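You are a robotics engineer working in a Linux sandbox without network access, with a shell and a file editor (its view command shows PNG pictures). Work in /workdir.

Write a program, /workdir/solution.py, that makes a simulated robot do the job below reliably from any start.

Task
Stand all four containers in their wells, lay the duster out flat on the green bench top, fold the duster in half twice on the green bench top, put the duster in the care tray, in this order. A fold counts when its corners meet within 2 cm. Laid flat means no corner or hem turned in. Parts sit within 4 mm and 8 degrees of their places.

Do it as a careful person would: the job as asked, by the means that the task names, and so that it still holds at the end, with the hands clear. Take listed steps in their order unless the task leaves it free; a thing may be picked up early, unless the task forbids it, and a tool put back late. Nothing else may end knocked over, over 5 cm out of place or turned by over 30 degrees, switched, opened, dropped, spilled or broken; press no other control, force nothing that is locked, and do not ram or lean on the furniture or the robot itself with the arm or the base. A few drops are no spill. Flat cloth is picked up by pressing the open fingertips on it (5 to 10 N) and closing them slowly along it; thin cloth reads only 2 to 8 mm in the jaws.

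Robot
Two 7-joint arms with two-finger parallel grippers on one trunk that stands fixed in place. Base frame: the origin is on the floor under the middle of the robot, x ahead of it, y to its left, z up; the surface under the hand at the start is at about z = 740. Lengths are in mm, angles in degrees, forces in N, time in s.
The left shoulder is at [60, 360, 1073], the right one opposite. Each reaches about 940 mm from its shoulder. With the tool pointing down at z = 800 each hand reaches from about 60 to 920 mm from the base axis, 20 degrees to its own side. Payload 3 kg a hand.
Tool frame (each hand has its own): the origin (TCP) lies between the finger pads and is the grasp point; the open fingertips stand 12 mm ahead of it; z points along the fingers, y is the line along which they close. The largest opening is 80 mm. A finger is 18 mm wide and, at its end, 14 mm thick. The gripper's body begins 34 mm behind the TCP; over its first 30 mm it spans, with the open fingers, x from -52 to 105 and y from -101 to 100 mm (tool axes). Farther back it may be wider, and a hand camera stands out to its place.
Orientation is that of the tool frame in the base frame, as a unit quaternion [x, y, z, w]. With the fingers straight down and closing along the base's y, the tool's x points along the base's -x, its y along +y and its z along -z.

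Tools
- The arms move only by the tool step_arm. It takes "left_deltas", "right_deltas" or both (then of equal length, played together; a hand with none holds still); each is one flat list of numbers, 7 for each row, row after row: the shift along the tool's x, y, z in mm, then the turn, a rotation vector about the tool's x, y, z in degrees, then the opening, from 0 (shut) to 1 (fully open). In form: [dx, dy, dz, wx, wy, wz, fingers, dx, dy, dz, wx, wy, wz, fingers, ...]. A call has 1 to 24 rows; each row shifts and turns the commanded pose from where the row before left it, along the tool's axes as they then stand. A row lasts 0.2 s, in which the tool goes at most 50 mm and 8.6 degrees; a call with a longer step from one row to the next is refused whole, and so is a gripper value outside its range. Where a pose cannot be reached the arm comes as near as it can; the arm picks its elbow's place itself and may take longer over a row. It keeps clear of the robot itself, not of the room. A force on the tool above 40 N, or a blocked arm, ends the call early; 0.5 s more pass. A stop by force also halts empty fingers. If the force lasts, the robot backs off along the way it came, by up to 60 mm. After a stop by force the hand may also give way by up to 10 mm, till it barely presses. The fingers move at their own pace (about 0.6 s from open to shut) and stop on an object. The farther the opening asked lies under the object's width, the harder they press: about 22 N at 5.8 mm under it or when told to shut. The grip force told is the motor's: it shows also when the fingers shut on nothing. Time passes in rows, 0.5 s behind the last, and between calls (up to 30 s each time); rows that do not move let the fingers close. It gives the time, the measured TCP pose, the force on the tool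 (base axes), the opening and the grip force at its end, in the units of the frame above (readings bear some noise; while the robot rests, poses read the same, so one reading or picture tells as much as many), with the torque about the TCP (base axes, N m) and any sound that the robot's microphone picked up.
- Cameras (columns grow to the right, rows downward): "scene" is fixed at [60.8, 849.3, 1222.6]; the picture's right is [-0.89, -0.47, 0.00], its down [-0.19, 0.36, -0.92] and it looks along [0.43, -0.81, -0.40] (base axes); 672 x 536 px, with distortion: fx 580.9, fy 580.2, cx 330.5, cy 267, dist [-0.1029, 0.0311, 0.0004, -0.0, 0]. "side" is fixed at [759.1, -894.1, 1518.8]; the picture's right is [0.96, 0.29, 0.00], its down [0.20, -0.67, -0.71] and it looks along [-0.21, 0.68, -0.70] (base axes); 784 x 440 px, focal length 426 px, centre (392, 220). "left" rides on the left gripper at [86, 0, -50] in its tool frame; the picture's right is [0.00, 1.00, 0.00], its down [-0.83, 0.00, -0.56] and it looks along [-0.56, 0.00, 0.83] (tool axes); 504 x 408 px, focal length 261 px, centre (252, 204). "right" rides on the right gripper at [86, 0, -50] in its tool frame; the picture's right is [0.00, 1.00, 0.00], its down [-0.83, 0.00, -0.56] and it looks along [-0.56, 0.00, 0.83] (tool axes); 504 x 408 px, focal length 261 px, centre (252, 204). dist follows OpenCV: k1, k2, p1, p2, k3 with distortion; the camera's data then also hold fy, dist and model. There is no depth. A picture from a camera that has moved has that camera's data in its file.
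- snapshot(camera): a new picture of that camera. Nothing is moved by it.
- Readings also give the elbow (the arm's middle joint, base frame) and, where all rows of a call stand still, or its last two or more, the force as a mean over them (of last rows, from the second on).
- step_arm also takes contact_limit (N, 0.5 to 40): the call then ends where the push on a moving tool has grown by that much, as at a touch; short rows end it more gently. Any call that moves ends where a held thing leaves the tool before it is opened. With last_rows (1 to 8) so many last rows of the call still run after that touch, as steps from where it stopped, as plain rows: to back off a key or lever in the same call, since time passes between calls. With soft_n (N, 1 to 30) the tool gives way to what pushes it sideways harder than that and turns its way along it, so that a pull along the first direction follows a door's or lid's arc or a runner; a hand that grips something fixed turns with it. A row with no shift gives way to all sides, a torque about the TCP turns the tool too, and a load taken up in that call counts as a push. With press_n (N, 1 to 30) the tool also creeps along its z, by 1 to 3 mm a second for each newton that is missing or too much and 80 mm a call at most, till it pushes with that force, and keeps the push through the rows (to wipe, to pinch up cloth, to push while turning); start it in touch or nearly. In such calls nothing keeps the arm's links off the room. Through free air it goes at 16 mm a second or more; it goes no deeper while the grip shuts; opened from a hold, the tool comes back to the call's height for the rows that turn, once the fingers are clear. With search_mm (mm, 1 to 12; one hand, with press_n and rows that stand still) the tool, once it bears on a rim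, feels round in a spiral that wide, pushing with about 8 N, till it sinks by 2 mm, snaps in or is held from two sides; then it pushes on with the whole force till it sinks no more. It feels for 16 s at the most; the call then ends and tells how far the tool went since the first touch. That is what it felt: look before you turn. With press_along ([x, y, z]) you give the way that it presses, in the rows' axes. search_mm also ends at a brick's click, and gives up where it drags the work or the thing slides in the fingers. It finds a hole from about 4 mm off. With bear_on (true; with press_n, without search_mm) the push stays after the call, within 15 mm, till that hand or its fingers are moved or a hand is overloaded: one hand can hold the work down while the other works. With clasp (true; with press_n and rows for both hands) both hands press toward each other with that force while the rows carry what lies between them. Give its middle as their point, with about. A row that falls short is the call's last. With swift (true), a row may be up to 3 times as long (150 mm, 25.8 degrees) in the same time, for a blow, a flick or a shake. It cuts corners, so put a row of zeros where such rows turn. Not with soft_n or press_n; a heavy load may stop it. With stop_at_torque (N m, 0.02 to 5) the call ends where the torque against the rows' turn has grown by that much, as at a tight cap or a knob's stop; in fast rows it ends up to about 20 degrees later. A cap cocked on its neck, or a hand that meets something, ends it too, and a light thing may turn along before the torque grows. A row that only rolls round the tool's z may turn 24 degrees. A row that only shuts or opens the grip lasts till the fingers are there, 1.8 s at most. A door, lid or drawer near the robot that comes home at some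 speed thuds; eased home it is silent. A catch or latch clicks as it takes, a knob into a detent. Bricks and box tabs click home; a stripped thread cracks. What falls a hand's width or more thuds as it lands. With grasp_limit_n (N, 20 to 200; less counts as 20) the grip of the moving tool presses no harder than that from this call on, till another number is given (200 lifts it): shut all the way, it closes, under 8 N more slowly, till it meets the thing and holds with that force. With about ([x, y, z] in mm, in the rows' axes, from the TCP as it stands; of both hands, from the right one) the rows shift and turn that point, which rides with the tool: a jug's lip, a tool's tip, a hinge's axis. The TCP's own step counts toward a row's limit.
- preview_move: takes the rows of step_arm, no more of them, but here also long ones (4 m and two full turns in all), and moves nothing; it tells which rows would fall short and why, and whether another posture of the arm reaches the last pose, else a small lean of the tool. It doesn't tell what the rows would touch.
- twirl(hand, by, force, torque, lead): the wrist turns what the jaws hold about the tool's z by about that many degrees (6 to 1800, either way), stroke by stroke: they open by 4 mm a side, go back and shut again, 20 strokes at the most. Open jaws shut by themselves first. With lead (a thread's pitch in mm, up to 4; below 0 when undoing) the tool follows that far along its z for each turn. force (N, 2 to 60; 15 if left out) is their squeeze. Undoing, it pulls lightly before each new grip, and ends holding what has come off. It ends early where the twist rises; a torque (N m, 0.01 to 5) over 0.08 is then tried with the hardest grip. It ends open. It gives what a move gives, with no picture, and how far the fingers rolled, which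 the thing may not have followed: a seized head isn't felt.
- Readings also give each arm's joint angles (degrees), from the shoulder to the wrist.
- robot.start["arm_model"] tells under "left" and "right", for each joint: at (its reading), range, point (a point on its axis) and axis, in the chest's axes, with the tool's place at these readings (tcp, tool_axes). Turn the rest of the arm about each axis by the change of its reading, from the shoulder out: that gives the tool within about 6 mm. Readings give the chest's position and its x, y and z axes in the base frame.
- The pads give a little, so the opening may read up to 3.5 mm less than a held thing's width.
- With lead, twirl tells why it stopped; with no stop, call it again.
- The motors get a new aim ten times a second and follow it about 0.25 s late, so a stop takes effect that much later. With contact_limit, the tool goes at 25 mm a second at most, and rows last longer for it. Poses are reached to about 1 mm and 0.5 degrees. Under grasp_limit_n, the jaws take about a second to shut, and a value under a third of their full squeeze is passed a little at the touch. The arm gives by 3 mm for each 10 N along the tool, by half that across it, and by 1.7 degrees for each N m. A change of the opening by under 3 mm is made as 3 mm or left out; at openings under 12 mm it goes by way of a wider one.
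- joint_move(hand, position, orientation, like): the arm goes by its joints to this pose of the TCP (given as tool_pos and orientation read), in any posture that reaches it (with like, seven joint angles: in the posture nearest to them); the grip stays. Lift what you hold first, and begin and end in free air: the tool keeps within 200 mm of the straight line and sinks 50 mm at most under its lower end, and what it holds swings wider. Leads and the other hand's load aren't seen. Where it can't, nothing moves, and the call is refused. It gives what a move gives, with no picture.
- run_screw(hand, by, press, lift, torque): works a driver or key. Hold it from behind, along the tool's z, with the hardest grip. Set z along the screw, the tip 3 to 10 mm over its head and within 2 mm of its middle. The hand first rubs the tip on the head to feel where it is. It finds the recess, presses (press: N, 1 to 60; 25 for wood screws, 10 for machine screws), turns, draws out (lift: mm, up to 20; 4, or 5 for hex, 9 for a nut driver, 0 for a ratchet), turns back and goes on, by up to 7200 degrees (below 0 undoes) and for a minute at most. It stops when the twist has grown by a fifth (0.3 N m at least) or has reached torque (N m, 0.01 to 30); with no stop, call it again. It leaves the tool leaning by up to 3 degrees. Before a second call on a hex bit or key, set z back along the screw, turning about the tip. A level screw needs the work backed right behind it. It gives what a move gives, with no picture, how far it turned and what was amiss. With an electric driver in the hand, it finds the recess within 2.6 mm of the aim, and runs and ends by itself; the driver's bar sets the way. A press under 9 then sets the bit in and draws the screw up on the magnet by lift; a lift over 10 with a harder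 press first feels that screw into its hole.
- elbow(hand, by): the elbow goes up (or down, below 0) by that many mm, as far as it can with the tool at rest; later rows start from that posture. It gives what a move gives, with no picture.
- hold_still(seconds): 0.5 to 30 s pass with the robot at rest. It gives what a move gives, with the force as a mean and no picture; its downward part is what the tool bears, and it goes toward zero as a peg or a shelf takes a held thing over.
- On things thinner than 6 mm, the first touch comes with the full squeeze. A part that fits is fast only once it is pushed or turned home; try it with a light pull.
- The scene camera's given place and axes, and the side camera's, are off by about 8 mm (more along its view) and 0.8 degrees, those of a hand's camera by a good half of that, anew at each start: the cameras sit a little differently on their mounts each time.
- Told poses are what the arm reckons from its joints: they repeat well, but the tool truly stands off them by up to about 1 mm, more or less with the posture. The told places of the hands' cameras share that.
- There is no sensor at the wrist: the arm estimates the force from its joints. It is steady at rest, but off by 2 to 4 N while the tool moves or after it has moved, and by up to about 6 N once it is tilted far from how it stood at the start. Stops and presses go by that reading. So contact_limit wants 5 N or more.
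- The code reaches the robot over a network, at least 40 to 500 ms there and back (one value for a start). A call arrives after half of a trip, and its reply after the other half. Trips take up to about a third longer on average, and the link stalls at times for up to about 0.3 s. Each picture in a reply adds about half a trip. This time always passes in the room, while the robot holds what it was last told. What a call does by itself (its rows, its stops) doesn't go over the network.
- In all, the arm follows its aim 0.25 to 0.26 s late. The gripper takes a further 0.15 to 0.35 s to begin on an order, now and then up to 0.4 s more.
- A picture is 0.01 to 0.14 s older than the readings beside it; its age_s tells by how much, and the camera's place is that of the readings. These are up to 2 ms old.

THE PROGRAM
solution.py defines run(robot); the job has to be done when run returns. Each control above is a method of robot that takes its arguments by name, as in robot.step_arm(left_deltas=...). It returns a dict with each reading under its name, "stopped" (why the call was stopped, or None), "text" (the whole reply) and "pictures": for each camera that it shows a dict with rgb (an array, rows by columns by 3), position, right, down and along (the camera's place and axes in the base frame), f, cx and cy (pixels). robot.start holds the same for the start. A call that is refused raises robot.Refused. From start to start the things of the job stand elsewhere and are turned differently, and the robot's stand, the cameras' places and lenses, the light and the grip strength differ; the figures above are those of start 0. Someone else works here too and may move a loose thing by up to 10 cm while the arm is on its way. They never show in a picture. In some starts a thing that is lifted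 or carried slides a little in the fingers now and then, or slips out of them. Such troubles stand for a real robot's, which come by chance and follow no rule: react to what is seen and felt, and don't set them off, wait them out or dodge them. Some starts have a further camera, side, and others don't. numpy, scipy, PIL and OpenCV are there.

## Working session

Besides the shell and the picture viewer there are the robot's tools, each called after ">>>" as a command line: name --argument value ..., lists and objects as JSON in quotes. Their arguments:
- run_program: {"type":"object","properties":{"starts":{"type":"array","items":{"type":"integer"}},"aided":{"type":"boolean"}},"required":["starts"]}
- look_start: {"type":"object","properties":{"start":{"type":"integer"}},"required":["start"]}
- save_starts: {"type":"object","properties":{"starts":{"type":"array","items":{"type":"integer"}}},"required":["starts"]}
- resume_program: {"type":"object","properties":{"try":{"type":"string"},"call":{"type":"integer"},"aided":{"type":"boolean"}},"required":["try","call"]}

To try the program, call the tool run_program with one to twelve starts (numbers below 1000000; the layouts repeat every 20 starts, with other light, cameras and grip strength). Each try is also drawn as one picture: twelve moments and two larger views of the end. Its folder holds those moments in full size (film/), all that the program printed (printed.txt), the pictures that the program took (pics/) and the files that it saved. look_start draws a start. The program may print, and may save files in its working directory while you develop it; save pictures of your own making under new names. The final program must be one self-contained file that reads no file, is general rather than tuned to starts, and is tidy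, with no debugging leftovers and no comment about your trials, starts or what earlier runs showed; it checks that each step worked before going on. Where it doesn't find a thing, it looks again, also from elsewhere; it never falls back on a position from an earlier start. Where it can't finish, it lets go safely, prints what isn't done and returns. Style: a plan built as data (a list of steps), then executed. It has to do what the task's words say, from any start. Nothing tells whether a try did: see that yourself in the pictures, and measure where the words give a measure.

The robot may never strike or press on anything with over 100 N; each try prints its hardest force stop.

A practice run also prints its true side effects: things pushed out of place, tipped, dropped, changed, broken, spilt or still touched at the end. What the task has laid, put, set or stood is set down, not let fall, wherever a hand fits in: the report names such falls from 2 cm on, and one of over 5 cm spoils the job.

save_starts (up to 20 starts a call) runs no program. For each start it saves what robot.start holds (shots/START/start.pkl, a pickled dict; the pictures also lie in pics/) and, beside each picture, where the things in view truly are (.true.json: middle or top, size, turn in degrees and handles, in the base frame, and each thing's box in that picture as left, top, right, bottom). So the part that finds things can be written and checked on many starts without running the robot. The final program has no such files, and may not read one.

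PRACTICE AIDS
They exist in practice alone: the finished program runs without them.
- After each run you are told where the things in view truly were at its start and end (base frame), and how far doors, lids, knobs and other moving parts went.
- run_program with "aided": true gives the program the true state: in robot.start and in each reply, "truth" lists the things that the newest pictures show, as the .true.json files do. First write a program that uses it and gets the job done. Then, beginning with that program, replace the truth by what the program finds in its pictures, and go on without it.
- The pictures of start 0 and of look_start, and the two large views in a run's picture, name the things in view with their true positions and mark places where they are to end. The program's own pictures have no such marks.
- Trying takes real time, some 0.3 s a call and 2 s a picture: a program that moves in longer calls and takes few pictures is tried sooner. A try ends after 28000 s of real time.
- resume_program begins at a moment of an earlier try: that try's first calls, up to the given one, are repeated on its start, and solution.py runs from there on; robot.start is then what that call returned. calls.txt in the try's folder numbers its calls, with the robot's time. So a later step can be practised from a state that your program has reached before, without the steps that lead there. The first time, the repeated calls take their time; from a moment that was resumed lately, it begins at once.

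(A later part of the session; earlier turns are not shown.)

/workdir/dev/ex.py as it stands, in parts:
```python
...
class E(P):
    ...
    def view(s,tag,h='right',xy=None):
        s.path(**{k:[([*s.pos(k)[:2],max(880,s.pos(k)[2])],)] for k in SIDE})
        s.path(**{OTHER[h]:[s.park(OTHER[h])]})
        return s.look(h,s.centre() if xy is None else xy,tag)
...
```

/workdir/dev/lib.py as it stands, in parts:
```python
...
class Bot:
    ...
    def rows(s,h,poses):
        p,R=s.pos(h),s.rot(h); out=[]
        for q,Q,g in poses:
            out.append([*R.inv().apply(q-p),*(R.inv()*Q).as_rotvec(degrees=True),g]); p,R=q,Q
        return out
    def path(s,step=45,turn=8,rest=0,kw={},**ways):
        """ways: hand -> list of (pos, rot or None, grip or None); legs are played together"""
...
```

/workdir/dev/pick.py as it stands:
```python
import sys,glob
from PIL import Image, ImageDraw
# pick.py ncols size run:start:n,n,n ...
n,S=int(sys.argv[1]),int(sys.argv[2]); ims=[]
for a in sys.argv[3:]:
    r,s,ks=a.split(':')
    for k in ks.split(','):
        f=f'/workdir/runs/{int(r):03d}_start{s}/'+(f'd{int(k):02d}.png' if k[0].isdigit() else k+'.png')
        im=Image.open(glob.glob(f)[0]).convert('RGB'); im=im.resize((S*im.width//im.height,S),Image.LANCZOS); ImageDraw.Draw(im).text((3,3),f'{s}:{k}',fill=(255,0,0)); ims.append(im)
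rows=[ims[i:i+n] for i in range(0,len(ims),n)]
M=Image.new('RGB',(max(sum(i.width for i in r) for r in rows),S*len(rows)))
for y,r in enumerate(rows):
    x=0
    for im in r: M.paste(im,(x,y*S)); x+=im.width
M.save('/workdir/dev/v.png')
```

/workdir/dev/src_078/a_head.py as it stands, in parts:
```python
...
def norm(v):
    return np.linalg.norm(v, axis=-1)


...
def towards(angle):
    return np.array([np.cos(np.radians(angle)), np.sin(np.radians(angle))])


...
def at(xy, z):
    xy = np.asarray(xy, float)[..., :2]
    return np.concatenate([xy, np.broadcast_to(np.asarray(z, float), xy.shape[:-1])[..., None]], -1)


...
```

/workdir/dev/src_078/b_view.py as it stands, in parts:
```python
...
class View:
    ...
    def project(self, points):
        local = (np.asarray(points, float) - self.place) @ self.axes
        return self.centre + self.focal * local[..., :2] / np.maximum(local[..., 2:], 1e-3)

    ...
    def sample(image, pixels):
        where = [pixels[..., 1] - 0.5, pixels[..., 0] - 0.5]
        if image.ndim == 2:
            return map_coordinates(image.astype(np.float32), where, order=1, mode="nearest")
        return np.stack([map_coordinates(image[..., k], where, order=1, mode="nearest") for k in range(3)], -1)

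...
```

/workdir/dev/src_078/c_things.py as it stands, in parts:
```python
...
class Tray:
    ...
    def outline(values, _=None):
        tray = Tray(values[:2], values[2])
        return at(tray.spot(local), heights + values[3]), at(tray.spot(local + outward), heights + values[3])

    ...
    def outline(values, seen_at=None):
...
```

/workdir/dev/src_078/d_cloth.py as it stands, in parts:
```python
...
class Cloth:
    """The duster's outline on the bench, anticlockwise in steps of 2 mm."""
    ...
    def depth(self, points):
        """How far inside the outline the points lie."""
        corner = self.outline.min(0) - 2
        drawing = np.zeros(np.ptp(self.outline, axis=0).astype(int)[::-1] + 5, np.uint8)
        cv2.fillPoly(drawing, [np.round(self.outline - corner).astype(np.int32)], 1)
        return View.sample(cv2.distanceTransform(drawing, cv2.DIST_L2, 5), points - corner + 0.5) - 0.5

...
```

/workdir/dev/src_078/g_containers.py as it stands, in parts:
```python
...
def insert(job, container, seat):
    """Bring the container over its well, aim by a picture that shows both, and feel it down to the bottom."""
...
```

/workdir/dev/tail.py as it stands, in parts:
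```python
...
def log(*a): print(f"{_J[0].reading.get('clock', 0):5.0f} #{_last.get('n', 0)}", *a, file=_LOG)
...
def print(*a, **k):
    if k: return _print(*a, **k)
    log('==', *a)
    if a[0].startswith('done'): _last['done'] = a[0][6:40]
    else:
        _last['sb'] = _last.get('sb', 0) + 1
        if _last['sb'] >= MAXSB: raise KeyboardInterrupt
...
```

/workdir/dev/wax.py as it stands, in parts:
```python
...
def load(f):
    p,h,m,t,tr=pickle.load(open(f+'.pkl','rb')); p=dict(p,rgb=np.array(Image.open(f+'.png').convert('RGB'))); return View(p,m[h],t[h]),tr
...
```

```bash
cd /workdir; for s in 4 5 18 12 10; do echo == $s; grep -A7 "scooped \[.*,.*\]" runs/078_start$s/log.txt | head -9 | cut -c1-260; done
```

```text
== 4
 1254 #540   scooped [2.8, 2.8]
 1258 #542 cloth 16 fold_again whole 0 area 0.26 L [172.7 172. ] W [183.1 114.7] ang 9.2 stray 45.2 blunt 12.2 hems 0 near [129.7 115.3] T (664,95,6) (589,59,111) (587,65,104) (668,97,1) sides [134.   9. 135.   7.] max 141 open 0.28 top 111
 1258 #543 cloth 17 fold_again whole 0 area 0.49 L [113.3  33.9] W [634.3 618.9] ang 3.7 stray 44.5 blunt 15.1 hems 0 near [153.  146.6] T (664,95,6) (589,59,111) (587,65,104) (668,97,1) sides [134.   9. 135.   7.] max 141 open 0.28 top 111
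 1279 #549    joint_move left [-4.2, -31.7, -19.7, 149.6, -11.9, 61.1, -75.1] [ 400.   520.  1060.6]
 1287 #551    joint_move right [-3.8, -31.6, -20.2, 149.7, -12.0, 61.0, -75.2] [ 400.1 -520.1 1059.4]
 1291 #553 cloth 18 see_packet whole 1 area 0.23 L [148.8 142. ] W [163.4 157.8] ang 5.6 stray 3.4 blunt 5.6 hems 0 near [153.5 138.2] T (667,96,7) (625,86,25) (611,84,21) (671,97,1) sides [47. 15. 65.  7.] max 65 open 0.24 top 27
 1291 #553 == setback in 'fold the duster in half again': the duster is not neatly folded in four
 1301 #557 cloth 19 flatten whole 1 area 0.24 L [150.1 142.7] W [164.5 157.8] ang 5.4 stray 3.3 blunt 5.7 hems 0 near [152.9 138.2] T (667,96,7) (625,86,25) (611,84,21) (671,97,1) sides [47. 15. 65.  7.] max 65 open 0.24 top 27
== 5
  822 #401   scooped [5.2, 2.9]
  826 #403 cloth 13 fold_again whole 0 area 0.45 L [ 12.3 130.4] W [614.  613.2] ang -1.8 stray 54.3 blunt 9.7 hems 0 near [181.6 147. ] T (534,78,100) (610,82,1) (613,83,4) (535,53,88) sides [125.   4. 118.  28.] max 125 open 0.27 top 107
  826 #404 cloth 14 fold_again whole 0 area 0.24 L [177.4 136.7] W [169.9 125.8] ang -4.2 stray 42.6 blunt 12.7 hems 0 near [110.6 134.6] T (534,78,100) (610,82,1) (613,83,4) (535,53,88) sides [125.   4. 118.  28.] max 125 open 0.27 top 107
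  845 #410    joint_move left [-4.2, -31.6, -19.7, 149.6, -11.9, 61.1, -75.4] [ 400.1  520.6 1060.6]
  854 #412    joint_move right [-3.8, -31.7, -20.1, 149.6, -11.8, 61.1, -75.3] [ 400.3 -520.  1060.2]
  858 #414 cloth 15 see_packet whole 1 area 0.26 L [160.8 160. ] W [163.1 158.8] ang -1.6 stray 11.1 blunt 13.3 hems 0 near [128.  133.2] T (592,94,10) (613,78,1) (617,79,3) (633,73,17) sides [28.  5. 22. 47.] max 47 open 0.27 top 26
  858 #414 == setback in 'fold the duster in half again': the duster is not neatly folded in four
  867 #418 cloth 16 flatten whole 1 area 0.26 L [162. 161.] W [163.5 159.7] ang -1.7 stray 11.1 blunt 13.0 hems 0 near [126.9 132.3] T (592,94,10) (613,78,1) (617,79,3) (633,73,17) sides [28.  5. 22. 47.] max 47 open 0.27 top 26
== 18
  535 #255   scooped [3.7, 2.6]
  539 #257 cloth 8 fold_again whole 0 area 0.48 L [166.8 142.6] W [725.4 576.1] ang 4.4 stray 58.0 blunt 13.5 hems 0 near [184.2 150.9] T (571,92,1) (486,67,91) (487,70,95) (573,94,4) sides [126.   5. 127.   4.] max 128 open 0.28 top 95
  539 #258 cloth 9 fold_again whole 0 area 0.35 L [ 168.3 4438.6] W [4967.  529.] ang -55.7 stray 52.1 blunt 4355.4 hems 0 near [ 105.  1709.5] T (571,92,1) (486,67,91) (487,70,95) (573,94,4) sides [126.   5. 127.   4.] max 128 open 0.28 top 95
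  557 #264    joint_move left [-4.1, -31.6, -19.8, 149.6, -11.7, 61.1, -75.3] [ 400.7  519.3 1060. ]
  566 #266    joint_move right [-4.0, -31.7, -19.9, 149.8, -12.0, 60.7, -75.4] [ 400.8 -520.4 1059.9]
  570 #268 cloth 10 see_packet whole 1 area 0.25 L [152.  165.3] W [161.5 155.7] ang 9.3 stray 4.6 blunt 7.6 hems 0 near [163.1 131.8] T (565,97,1) (505,76,17) (584,93,4) (568,98,3) sides [66. 82. 17.  4.] max 82 open 0.26 top 41
  570 #268 == done: fold the duster in half again
  578 #272 cloth 11 see_packet whole 1 area 0.25 L [151.8 165.9] W [161.7 155.8] ang 9.2 stray 4.8 blunt 7.3 hems 0 near [163.3 131.7] T (565,97,1) (505,76,17) (584,93,4) (568,98,3) sides [66. 82. 17.  4.] max 82 open 0.26 top 41
== 12
  538 #289   scooped [3.0, 2.7]
  542 #291 cloth 8 fold_again whole 0 area 0.41 L [286.5 173.5] W [580.6 309.8] ang 12.6 stray 51.0 blunt 25.5 hems 0 near [195.8 144.4] T (582,79,1) (485,73,96) (486,74,97) (582,78,3) sides [136.   2. 134.   2.] max 136 open 0.3 top 97
  542 #292 cloth 9 fold_again whole 0 area 0.39 L [135.  145.8] W [620.7 476.6] ang -6.9 stray 50.6 blunt 8.0 hems 0 near [138.7 207.2] T (582,79,1) (485,73,96) (486,74,97) (582,78,3) sides [136.   2. 134.   2.] max 136 open 0.29 top 97
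  559 #298    joint_move left [-4.0, -31.7, -20.0, 149.6, -11.7, 61.1, -75.4] [ 400.2  520.2 1060.4]
  568 #300    joint_move right [-4.1, -31.6, -19.8, 149.7, -11.8, 61.0, -75.3] [ 400.  -519.6 1059.3]
  572 #302 cloth 10 see_packet whole 1 area 0.25 L [154.4 165.5] W [160.2 157.9] ang -0.5 stray 2.1 blunt 5.8 hems 0 near [139.3 133.6] T (583,79,1) (582,73,7) (586,74,5) (582,78,3) sides [9. 5. 6. 2.] max 9 open 0.26 top 19
  572 #302 == done: fold the duster in half again
  578 #306 cloth 11 see_packet whole 1 area 0.25 L [154.2 165.7] W [160.2 158.1] ang -0.5 stray 2.2 blunt 5.8 hems 0 near [139.  133.2] T (583,79,1) (582,73,7) (586,74,5) (582,78,3) sides [9. 5. 6. 2.] max 9 open 0.26 top 19
== 10
  589 #310   scooped [3.1, 3.4]
  592 #311 == setback in 'fold the duster in half again': the left hand fell short of [687.  68. 832.]
  607 #316    joint_move left [-3.5, -32.0, -20.4, 149.8, -12.1, 60.9, -75.2] [ 400.1  519.6 1060.3]
  616 #318    joint_move right [-3.9, -31.8, -20.0, 149.7, -12.0, 61.0, -75.3] [ 400.2 -519.7 1060.4]
  620 #320 cloth 11 see_strip whole 1 area 0.29 L [180.3 177.9] W [164.1 163.5] ang 3.9 stray 15.6 blunt 19.3 hems 0 near [116.8 109. ] T (729,69,12) (721,67,12) (783,80,1) (756,103,1) sides [ 8. 64. 35. 45.] max 64 open 0.31 top 45
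  620 #320 == setback in 'fold the duster in half again': the duster is not neatly folded in half
  628 #324 cloth 12 flatten whole 1 area 0.29 L [180.6 178.3] W [163.3 162.6] ang 4.1 stray 15.3 blunt 19.4 hems 0 near [115.7 107.6] T (729,69,12) (721,67,12) (783,80,1) (756,103,1) sides [ 8. 64. 35. 45.] max 64 open 0.31 top 45
  632 #325 pinch {'left': ([675.0, 75.0], -89)}
--
```

```bash
cd /workdir; python3 dev/pick.py 4 380 78:4:s542,s543,18,15 78:5:s403,s404,15,12 78:18:s257,s258,10,13 78:12:s291,s292,10,7; cut -c1-200 runs/078_start18/calls.txt | sed -n 250,262p
```

```text
250 517.4 s step_arm
251 521.1 s joint_move
252 525.8 s joint_move
253 528.6 s step_arm
254 531.8 s step_arm
255 535.1 s step_arm
256 539.1 s step_arm
257 539.4 s snapshot
258 540.0 s snapshot
259 543.0 s step_arm
260 545.4 s step_arm
261 547.1 s step_arm
262 549.0 s step_arm
```

View /workdir/dev/v.png

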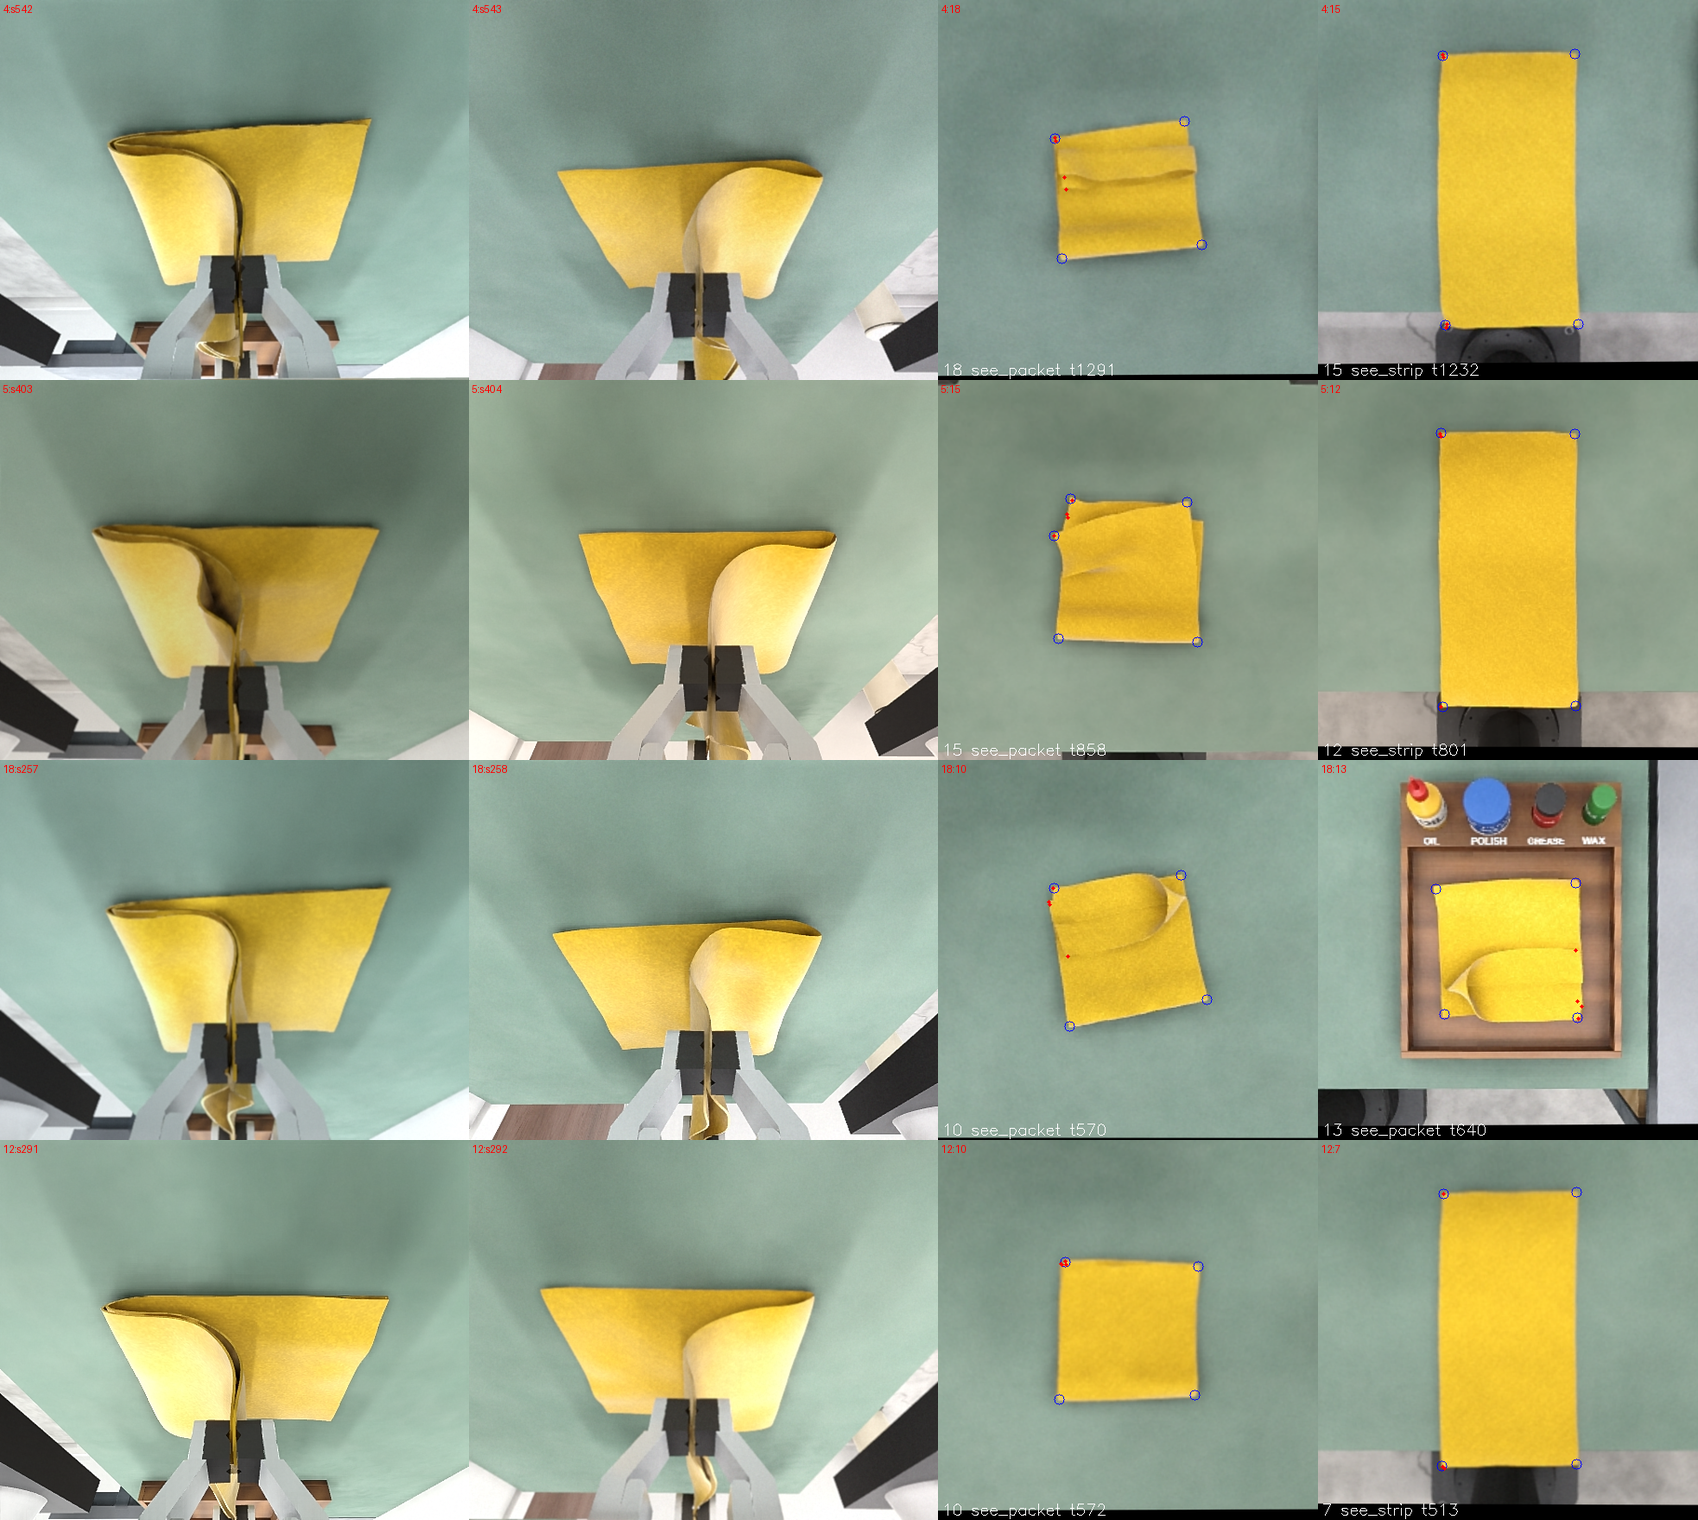

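```bash
cd /workdir; grep -B3 -A3 "fell short\|steps farther" runs/078_start11/log.txt | cut -c1-330; echo; grep -B3 "fell short" runs/078_start10/log.txt | cut -c1-330; echo; grep -n "" runs/078_start14/log.txt | sed -n 8,52p | cut -c1-250
```

```text
  881 #422   scooped [4.0]
  888 #423   REACH ["right hand out of reach, approached as far as the arm can: row 24 (row 24: the arm would meet the robot's body; short by 10.0 mm and 0.0 degrees)"] [ 400.  520. 1060.] q [ -4 -32 -20 150 -12  61 -75] [ 372. -210.  834.] q [ -85   56   75  162  -85   34 -104]
  888 #424   REACH ["right hand out of reach, approached as far as the arm can: row 1 (row 1: the arm would meet the robot's body; short by 20.0 mm and 0.0 degrees)"] [ 400.  520. 1060.] q [ -4 -32 -20 150 -12  61 -75] [ 372. -210.  834.] q [ -85   56   75  162  -86   34 -105]
  888 #424 == setback in 'put the duster in the tray': the right hand fell short of [ 373. -455.  778.]
  904 #429    joint_move right [-3.9, -31.8, -20.1, 149.6, -11.9, 61.1, -75.3] [ 399.9 -519.7 1060.4]
  910 #433 cloth 16 see_packet whole 1 area 0.26 L [156.1 161.9] W [159.1 171.1] ang -8.1 stray 12.2 blunt 6.1 hems 0 near [71.  84.2] T (311,-255,1) (317,-252,7) (308,-253,6) (313,-259,2) sides [9. 9. 9. 5.] max 9 open 0.27 top 23
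  910 #433 == setback in 'put the duster in the tray': the duster is not neatly folded in four
--
 1252 #571    joint_move right [-4.9, 34.2, 64.8, 126.2, -57.6, 47.7, 8.0] [359.5 104.2 890.3]
 1261 #574   scooped [5.3]
 1269 #576   REACH ["right hand out of reach, approached as far as the arm can: row 2 (row 2: the arm would meet the robot's body; short by 16.0 mm and 0.0 degrees)"] [ 400.  519. 1060.] q [ -4 -32 -20 150 -12  61 -76] [ 374. -224.  832.] q [ -90   66   75  162  -89   44 -108]
 1269 #576 == setback in 'put the duster in the tray': the right hand fell short of [ 373. -454.  778.]
 1284 #581    joint_move right [-4.1, -31.7, -19.8, 149.7, -12.1, 61.0, -75.1] [ 400.  -520.2 1059.9]
 1291 #585 cloth 30 see_packet whole 1 area 0.27 L [165.2 156.5] W [162.5 172.7] ang -8.0 stray 4.8 blunt 2.9 hems 0 near [67.6 88.2] T (314,-275,3) (308,-270,4) (320,-271,8) (315,-274,1) sides [ 8. 13.  9.  2.] max 13 open 0.26 top 42
 1291 #585 slide [ 396.  -208.3   82. ] -> [299.5  70.   90. ]
--
 1336 #602   REACH ['right hand out of reach, approached as far as the arm can: row 1 (row 1: joint 5, 6 at its end (1 is at the shoulder); short by 36.0 mm and 0.0 degrees)'] [ 400.  520. 1060.] q [ -4 -32 -20 150 -12  61 -76] [ 374. -454.  854.] q [ -43   19   15  135 -164  -33  -36]
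 1338 #604   REACH ['right hand out of reach, approached as far as the arm can: row 1 (row 1: joint 5, 6 at its end (1 is at the shoulder); short by 32.0 mm and 0.0 degrees)'] [ 400.  520. 1060.] q [ -4 -32 -20 150 -12  61 -76] [ 373. -452.  857.] q [ -44   18   15  136 -163  -33  -37]
 1340 #606   REACH ['right hand out of reach, approached as far as the arm can: row 1 (row 1: joint 5, 6 at its end (1 is at the shoulder); short by 30.0 mm and 0.0 degrees)'] [ 400.  520. 1060.] q [ -4 -32 -20 150 -12  61 -76] [ 372. -452.  860.] q [ -44   17   15  136 -162  -33  -37]
 1341 #607 == setback in 'put the duster in the tray': the right hand fell short of [ 496. -519. 1021.]
 1344 #609   REACH ['right hand out of reach, approached as far as the arm can: row 1 (row 1: joint 5, 6 at its end (1 is at the shoulder); short by 27.0 mm and 0.0 degrees)'] [ 400.  520. 1060.] q [ -4 -32 -20 150 -12  61 -76] [ 372. -451.  863.] q [ -44   16   15  136 -162  -33  -37]
 1348 #610    joint_move right [-4.1, -31.6, -19.8, 149.6, -11.7, 60.9, -75.4] [ 401.  -519.4 1059.7]
 1357 #616 cloth 32 see_packet whole 0 area 0.13 L [151.5 172.8] W [ 61.3 106.3] ang 3.5 stray 11.7 blunt 12.5 hems 0 near [93.  62.9] T (482,-471,11) (479,-474,12) (479,-465,15) (479,-464,9) sides [4. 9. 6. 8.] max 10 open 0.26 top 23
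 1360 #618 cloth 33 see_packet whole 1 area 0.26 L [156.  160.5] W [158.7 172. ] ang 2.9 stray 1.3 blunt 4.0 hems 0 near [87.3 79.1] T (482,-471,11) (479,-474,12) (479,-465,15) (479,-464,9) sides [4. 9. 6. 8.] max 10 open 0.26 top 23
 1360 #618 slide [ 401.2 -395.6   92.9] -> [298.2  70.   90. ]
 1370 #621 == setback in 'put the duster in the tray': row 1 steps farther than a row can; nothing moved
 1374 #623 == not done: put the duster in the tray; check the wells and take the hands away

  576 #306    joint_move left [-35.0, 41.1, 60.6, 119.8, -54.9, 37.0, -31.1] [610.  101.  890.2]
  579 #307    joint_move right [-34.7, 41.5, 60.8, 119.4, -55.7, 37.6, -30.4] [611.  -98.4 890.2]
  589 #310   scooped [3.1, 3.4]
  592 #311 == setback in 'fold the duster in half again': the left hand fell short of [687.  68. 832.]
--
  674 #341 pinch {'left': ([614.0, 114.0], -17)}
  691 #345   pinched [3.4]
  704 #351   REACH ['right hand out of reach, approached as far as the arm can: row 5 (row 5: the arm is stretched; short by 18.0 mm and 2.0 degrees)'] [ 611.   -1. 1350.] q [ 20  10   4  75  36  79 -68] [ 770. -171. 1287.] q [  6  54 -28  29 100 112 -86]
  704 #351 == setback in 'lay the duster flat': the right hand fell short of [ 788. -171. 1286.]

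8:   39 #31   sight wax stick [596.4 141.2 740. ]  0.90 T [595.0, 140.0, 771.0] 
9:   43 #33   touch False [596.3 140.3 781.9] [-0.4, -1.5, 0.0]
10:   47 #36   picked w 23.0
11:   50 #37   STOP stopped in row 12 (right hand): the held thing left the tool; the commanded pose is now the measured one [ 400.7  519.9 1057.3] [ 673.  -277.2  905.4]
12:   50 #37 == setback in 'stand the wax stick in its well': stopped in row 12 (right hand): the held thing left the tool; the commanded pose is now the measured one
13:   56 #41   sight wax stick none [607.0, -209.0, 752.0]
14:   56 #41   sight grease tub [692.3 174.4 740. ]  0.82 T [692.0, 174.0, 770.0] 
15:   56 #41   sight polish pot [593.3 347.5 740. ]  0.96 T [594.0, 345.0, 766.0] 
16:   56 #41   sight oil bottle [805.4  46.6 740. ]  0.81 T [804.0, 47.0, 790.0] 
17:   58 #43   sight wax stick none [607.0, -209.0, 752.0]
18:   58 #43   sight grease tub [693.  174.4 740. ]  0.78 T [692.0, 174.0, 770.0] 
19:   58 #43   sight polish pot [594.1 347.2 740. ]  0.95 T [594.0, 345.0, 766.0] 
20:   58 #43   sight oil bottle none [804.0, 47.0, 790.0]
21:   65 #46   sight wax stick [ 641.4 -215.5  752. ] LYING 171 0.69 T [607.0, -209.0, 752.0] 90
22:   65 #46   sight grease tub [692.7 173.4 740. ]  0.79 T [692.0, 174.0, 770.0] 
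23:   65 #46   sight polish pot [594.2 345.9 740. ]  0.63 T [594.0, 345.0, 766.0] 
24:   65 #46   sight oil bottle [805.2  46.7 740. ]  0.74 T [804.0, 47.0, 790.0] 
25:   68 #48   sight wax stick [ 639.1 -213.7  752. ] LYING 171 0.79 T [607.0, -209.0, 752.0] 90
26:   68 #48 == setback in 'stand the wax stick in its well': there is no room to take the wax stick
27:   76 #52   sight wax stick none [607.0, -209.0, 752.0]
28:   76 #52   sight grease tub [692.8 174.3 740. ]  0.79 T [692.0, 174.0, 770.0] 
29:   76 #52   sight polish pot [593.9 347.4 740. ]  0.95 T [594.0, 345.0, 766.0] 
30:   76 #52   sight oil bottle [805.7  46.6 740. ]  0.82 T [804.0, 47.0, 790.0] 
31:   78 #54   sight wax stick none [607.0, -209.0, 752.0]
32:   78 #54   sight grease tub [693.3 174.4 740. ]  0.79 T [692.0, 174.0, 770.0] 
33:   78 #54   sight polish pot [594.3 347.4 740. ]  0.95 T [594.0, 345.0, 766.0] 
34:   78 #54   sight oil bottle none [804.0, 47.0, 790.0]
35:   85 #57   sight wax stick [ 641.9 -215.6  752. ] LYING 171 0.70 T [607.0, -209.0, 752.0] 90
36:   85 #57   sight grease tub [692.6 173.2 740. ]  0.80 T [692.0, 174.0, 770.0] 
37:   85 #57   sight polish pot [594.4 345.8 740. ]  0.64 T [594.0, 345.0, 766.0] 
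38:   85 #57   sight oil bottle [805.3  46.4 740. ]  0.75 T [804.0, 47.0, 790.0] 
39:   88 #59   sight wax stick [ 638.9 -213.7  752. ] LYING 171 0.81 T [607.0, -209.0, 752.0] 90
40:   88 #59 == setback in 'stand the wax stick in its well': there is no room to take the wax stick
41:   95 #62    joint_move right [-4.0, -31.8, -20.0, 149.7, -11.9, 61.0, -75.2] [ 400.  -520.5 1060.3]
42:   98 #64   sight wax stick none [607.0, -209.0, 752.0]
43:   98 #64   sight grease tub [692.1 174.1 740. ]  0.79 T [692.0, 174.0, 770.0] 
44:   98 #64   sight polish pot [593.3 347.4 740. ]  0.96 T [594.0, 345.0, 766.0] 
45:   98 #64   sight oil bottle [805.2  46.6 740. ]  0.82 T [804.0, 47.0, 790.0] 
46:  100 #66   sight wax stick none [607.0, -209.0, 752.0]
47:  100 #66   sight grease tub [692.9 174.5 740. ]  0.78 T [692.0, 174.0, 770.0] 
48:  100 #66   sight polish pot [594.  347.3 740. ]  0.95 T [594.0, 345.0, 766.0] 
49:  100 #66   sight oil bottle none [804.0, 47.0, 790.0]
50:  106 #69   sight wax stick [ 640.6 -215.3  752. ] LYING 171 0.71 T [607.0, -209.0, 752.0] 90
51:  106 #69   sight grease tub [692.9 173.8 740. ]  0.80 T [692.0, 174.0, 770.0] 
52:  106 #69   sight polish pot [594.4 346.6 740. ]  0.68 T [594.0, 345.0, 766.0] 
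```

```bash
cd /workdir; for s in 4 6 9 5; do echo == $s; grep -E " sil |hang .* L | air | lay " runs/078_start$s/log.txt | sed -E 's/ q \[.*//; s/wid \[.*\]\] \[\[/[[/' | cut -c1-170 | awk '/sil/{printf "%s ",$5":"$6$7$8; next} {print}' | grep -B1 -A0 -E "False" | head -14; done
```

```text
== 4
70:[66,105,144] 42:[60,87,114] 14:[75,90,90] -14:[42,78,114] -42:[39,60,114]   624 #293 hang right L 350 tip [  52.9  -25.4 -350.4] [[9,-1,-266],[-10,10,-15],[-39,20,-222],[45,-39,-375]]
  635 #297   air left False 79.6 [[-54,-33,9],[-63,-25,260],[-91,-26,53],[-5,-76,-100]]
  642 #303 hang right L 359 tip [  42.9  -49.1 -358.8] [[9,-1,-265],[-10,10,-15],[-38,18,-223],[45,-39,-375]]
  652 #307   air left False 79.6 [[-36,5,18],[-53,13,268],[-78,27,59],[-2,-41,-92]]
  659 #313 hang right L 363 tip [  42.2  -46.6 -362.7] [[9,-2,-265],[-11,10,-15],[-38,21,-224],[42,-42,-375]]
  669 #317   air left False 80.0 [[-41,17,21],[-53,27,272],[-75,38,62],[-3,-26,-89]]
--
70:[69,102,150] 42:[63,96,141] 14:[54,72,108] -14:[21,45,57] -42:[57,78,75]   790 #368 hang right L 336 tip [  66.5   20.2 -336.4] [[-7,-41,-189],[52,43,-363],[-1,-16,-284],[-1,2,-32]]
  800 #372   air left False 79.6 [[-61,-115,70],[-1,-37,-102],[-53,-95,-23],[-50,-78,229]]
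  807 #378 hang right L 341 tip [  62.6   24.3 -341.4] [[-7,-41,-188],[52,43,-363],[0,-16,-284],[-1,2,-33]]
  816 #382   air left False 80.0 [[-65,-98,74],[-3,-31,-98],[-52,-84,-18],[-49,-67,233]]
  823 #388 hang right L 344 tip [  59.5   29.6 -343.6] [[2,-43,-188],[50,45,-363],[-1,-15,-284],[-1,2,-33]]
  832 #392   air left False 80.0 [[-76,-100,80],[8,-22,-94],[-49,-73,-15],[-51,-57,237]]
== 6
70:[72,108,138] 42:[75,117,135] 14:[57,87,105] -14:[24,45,60] -42:[69,63,78]   344 #210 hang right L 343 tip [  62.2   43.9 -342.8] [[4,-36,-247],[61,42,-351],[-18,-38,-217],[-21,11,-13]]
  352 #214   air left False 79.9 [[-50,-139,20],[6,-62,-84],[-70,-142,49],[-74,-94,254]]
  357 #220 hang right L 341 tip [  65.4   38.7 -341. ] [[3,-36,-247],[61,42,-351],[-17,-39,-217],[-21,10,-13]]
  365 #224   air left False 79.9 [[-48,-117,18],[2,-43,-85],[-70,-121,49],[-74,-73,253]]
  371 #230 hang right L 342 tip [  62.2   45.8 -342.2] [[3,-36,-247],[60,42,-351],[-17,-40,-217],[-21,10,-13]]
  378 #234   air left False 79.9 [[-51,-105,20],[9,-23,-83],[-65,-114,49],[-72,-65,254]]
== 9
70:[21,24,48] 42:[21,30,24] 14:[42,72,90] -14:[54,93,126] -42:[63,105,144]   280 #178 hang right L 342 tip [  42.8   50.6 -342.1] [[9,24,-256],[-20,-18,6],[-16,-33,-237],[51,38,-380]]
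  288 #182   air left False 80.0 [[-36,-87,11],[-62,-128,273],[-60,-144,30],[6,-73,-113]]
  293 #188 hang right L 346 tip [  45.5   48.3 -346.4] [[10,22,-257],[-20,-18,6],[-14,-34,-237],[52,38,-381]]
  300 #192   air left False 80.0 [[-44,-76,15],[-66,-112,278],[-55,-128,36],[-5,-49,-109]]
  305 #198 hang right L 315 tip [  17.5   89.5 -314.9] [[6,24,-257],[-20,-18,6],[-14,-34,-237],[48,42,-381]]
  313 #202   air left False 80.0 [[-11,-95,-17],[-37,-138,246],[-31,-153,3],[30,-78,-141]]
  367 #225 hang left L 365 tip [ -18.3  -48.1 -364.9] [[15,-25,-266],[10,30,-9],[-27,35,-249],[-14,-43,-368]]
  377 #229   air right False 80.0 [[32,20,82],[27,78,338],[-10,80,98],[1,5,-21]]
== 5
70:[63,96,111] 42:[48,78,102] 14:[45,66,93] -14:[6,24,42] -42:[30,42,48]   296 #172 hang right L 367 tip [  61.2    5.9 -367.4] [[-15,5,-29],[35,-29,-217],[61,7,-375],[15,-22,-253]]
  305 #176   air left False 80.0 [[-55,-61,264],[-7,-93,76],[17,-57,-82],[-25,-87,40]]
--
70:[66,105,123] 42:[57,102,114] 14:[30,63,78] -14:[12,39,54] -42:[33,51,60]   464 #251 hang right L 363 tip [  87.1   21.8 -363.4] [[-3,2,-26],[32,-12,-257],[86,23,-373],[-37,13,-232]]
  473 #255   air left False 80.0 [[-65,-80,263],[-30,-93,32],[23,-60,-84],[-99,-69,57]]
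  479 #261 hang right L 366 tip [  87.8   22.3 -365.9] [[-4,2,-26],[32,-12,-257],[86,21,-373],[-37,13,-232]]
  488 #265   air left False 80.0 [[-68,-66,266],[-32,-79,34],[22,-47,-81],[-100,-55,59]]
--
70:[63,102,147] 42:[60,93,120] 14:[45,60,75] -14:[42,81,93] -42:[36,75,105]  1086 #535 hang right L 354 tip [  82.7   31.1 -353.7] [[-7,-38,-258],[-21,-4,-27],[-54,-38,-205],[84,30,-358]]
 1094 #539   air left False 79.5 [[-69,-130,21],[-85,-95,252],[-122,-122,72],[19,-63,-79]]
```

```bash
cd /workdir; python3 dev/mark.py 7 265 78:4:2-4 78:5:2-6 78:1:2 78:7:2 78:11:2-4 78:10:15-20 78:0:2-7 78:4:8-10; grep -h slide runs/078_start{4,5,10}/log.txt | head -12
```

```text
  492 #236 slide [657.4   5.    0. ] -> [576.1  31.5 -10.4]
  513 #243 slide [576.8  30.3   0. ] -> [576.1  31.5  56.8]
 1086 #486 slide [601.2  40.8   0. ] -> [576.1  31.5 -85. ]
 1208 #526 slide [548.7  31.3  90. ] -> [533.   0.   0.]
  344 #194 slide [593.3  22.6   0. ] -> [523.5   0.   23.6]
  363 #201 slide [525.2   0.2   0. ] -> [523.5   0.    0. ]
  772 #385 slide [492.7   0.1  89.8] -> [481.5   0.    0. ]
  384 #236 slide [735.4  -6.2   0. ] -> [675.7  30.9 -13.3]
  492 #273 slide [666.7  34.6   0. ] -> [675.7  30.9 -85. ]
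  550 #297 slide [644.8  29.7  90.7] -> [632.6   0.    0. ]
  902 #444 slide [684.   37.5   0. ] -> [675.7  30.9 -74.6]
  923 #453 slide [678.8  38.1   0. ] -> [675.7  30.9 -20.5]
```

View /workdir/dev/v.png

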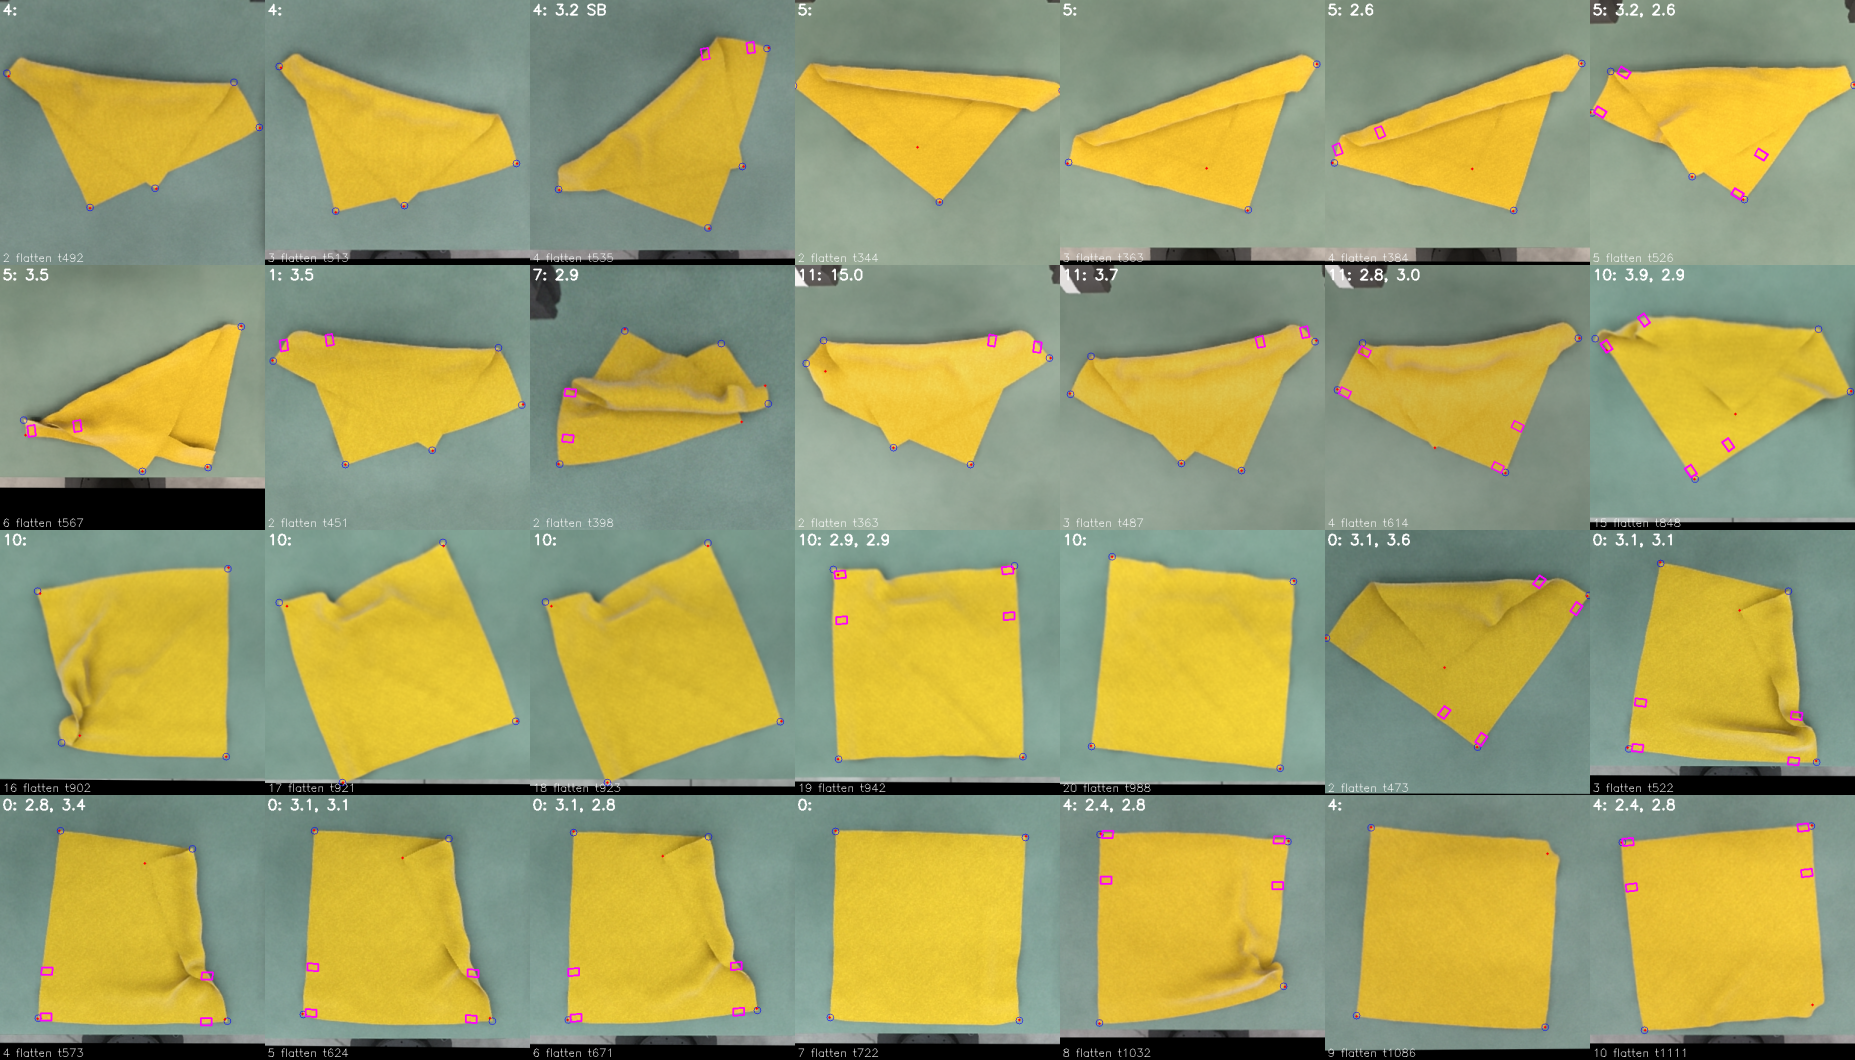

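```bash
cd /workdir; cat > dev/smooth.py <<'EOF'
import sys; sys.path.insert(0,'/workdir/dev')
from wax import *
def rough(view,cloth,z):
    low=cloth.outline.min(0); grid=low+np.stack(np.meshgrid(*[np.arange(e) for e in np.ptp(cloth.outline,axis=0)]),-1)
    shade=np.log(view.sample(view.rgb,view.project(at(grid,z))).sum(-1)).astype(np.float32)
    inside=cloth.depth(grid)
    d=cv2.GaussianBlur(shade,(0,0),1.5)-cv2.GaussianBlur(shade,(0,0),3.5)
    best=0
    for a in range(0,180,15):
        k=np.zeros((21,21),np.float32); u=towards(a)*10; cv2.line(k,tuple(np.round(10+u).astype(int)),tuple(np.round(10-u).astype(int)),1)
        best=np.maximum(best,abs(cv2.filter2D(d*(inside>11),-1,k/k.sum())))
    return best*1000,inside
ims=[];rows=[]
for f in sorted(glob.glob('/workdir/runs/07[1-9]_start*/log.txt')+glob.glob('/workdir/runs/08*_start*/log.txt')):
    last=None
    for m in re.finditer(r'#(\d+) cloth (\d+) see_packet whole 1.* max (\d+)',open(f).read()):
        v,tr=load(f[:-7]+f's{int(m[1]):03d}'); c=Cloth(v,744)
        if last is not None and norm(c.middle-last)<5: continue
        last=c.middle; r,ins=rough(v,c,744); tag=f[14:-8].replace('_start',':')+':'+m[2]
        rows.append((np.percentile(r[ins>11],99.5),r.max(),int(m[3]),tag))
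        im=cv2.resize((r*12).clip(0,255).astype(np.uint8),(170,170)); cv2.putText(im,f'{tag} {m[3]}',(2,12),0,.42,255); ims.append(im)
for r in sorted(rows)[-24:]: print('%.1f %.1f'%r[:2],*r[2:])
print(len(rows),np.percentile([r[0] for r in rows],[10,50]))
ims=[im for r,im in sorted(zip(rows,ims),key=lambda t:-t[0][0])][:40]
Image.fromarray(np.vstack([np.hstack(ims[i:i+10]) for i in range(0,40,10)])).save('/workdir/dev/v.png')
EOF
python3 dev/smooth.py
```

```text
12.5 29.9 10 078:0:16
13.7 25.7 13 071:2:18
14.1 29.8 13 078:11:29
14.1 23.1 13 078:10:30
14.5 28.9 10 071:2:16
14.7 22.4 14 078:6:14
15.0 20.3 20 071:4:29
18.3 50.0 13 078:11:30
18.8 33.6 15 078:10:29
19.1 37.3 24 071:5:29
22.3 43.7 9 078:0:14
23.5 60.3 9 078:11:16
24.5 35.1 15 071:4:25
24.6 41.5 16 078:10:27
25.7 40.7 20 071:4:27
26.6 53.7 12 078:6:13
28.0 61.6 11 078:6:11
30.4 48.8 23 071:5:27
31.9 55.0 19 071:4:28
50.3 66.7 82 078:18:12
51.5 66.0 65 078:4:18
62.8 90.6 47 078:5:15
91.8 137.4 82 078:18:10
93.3 123.9 81 078:18:13
53 [ 7.70233412 11.74037075]
```

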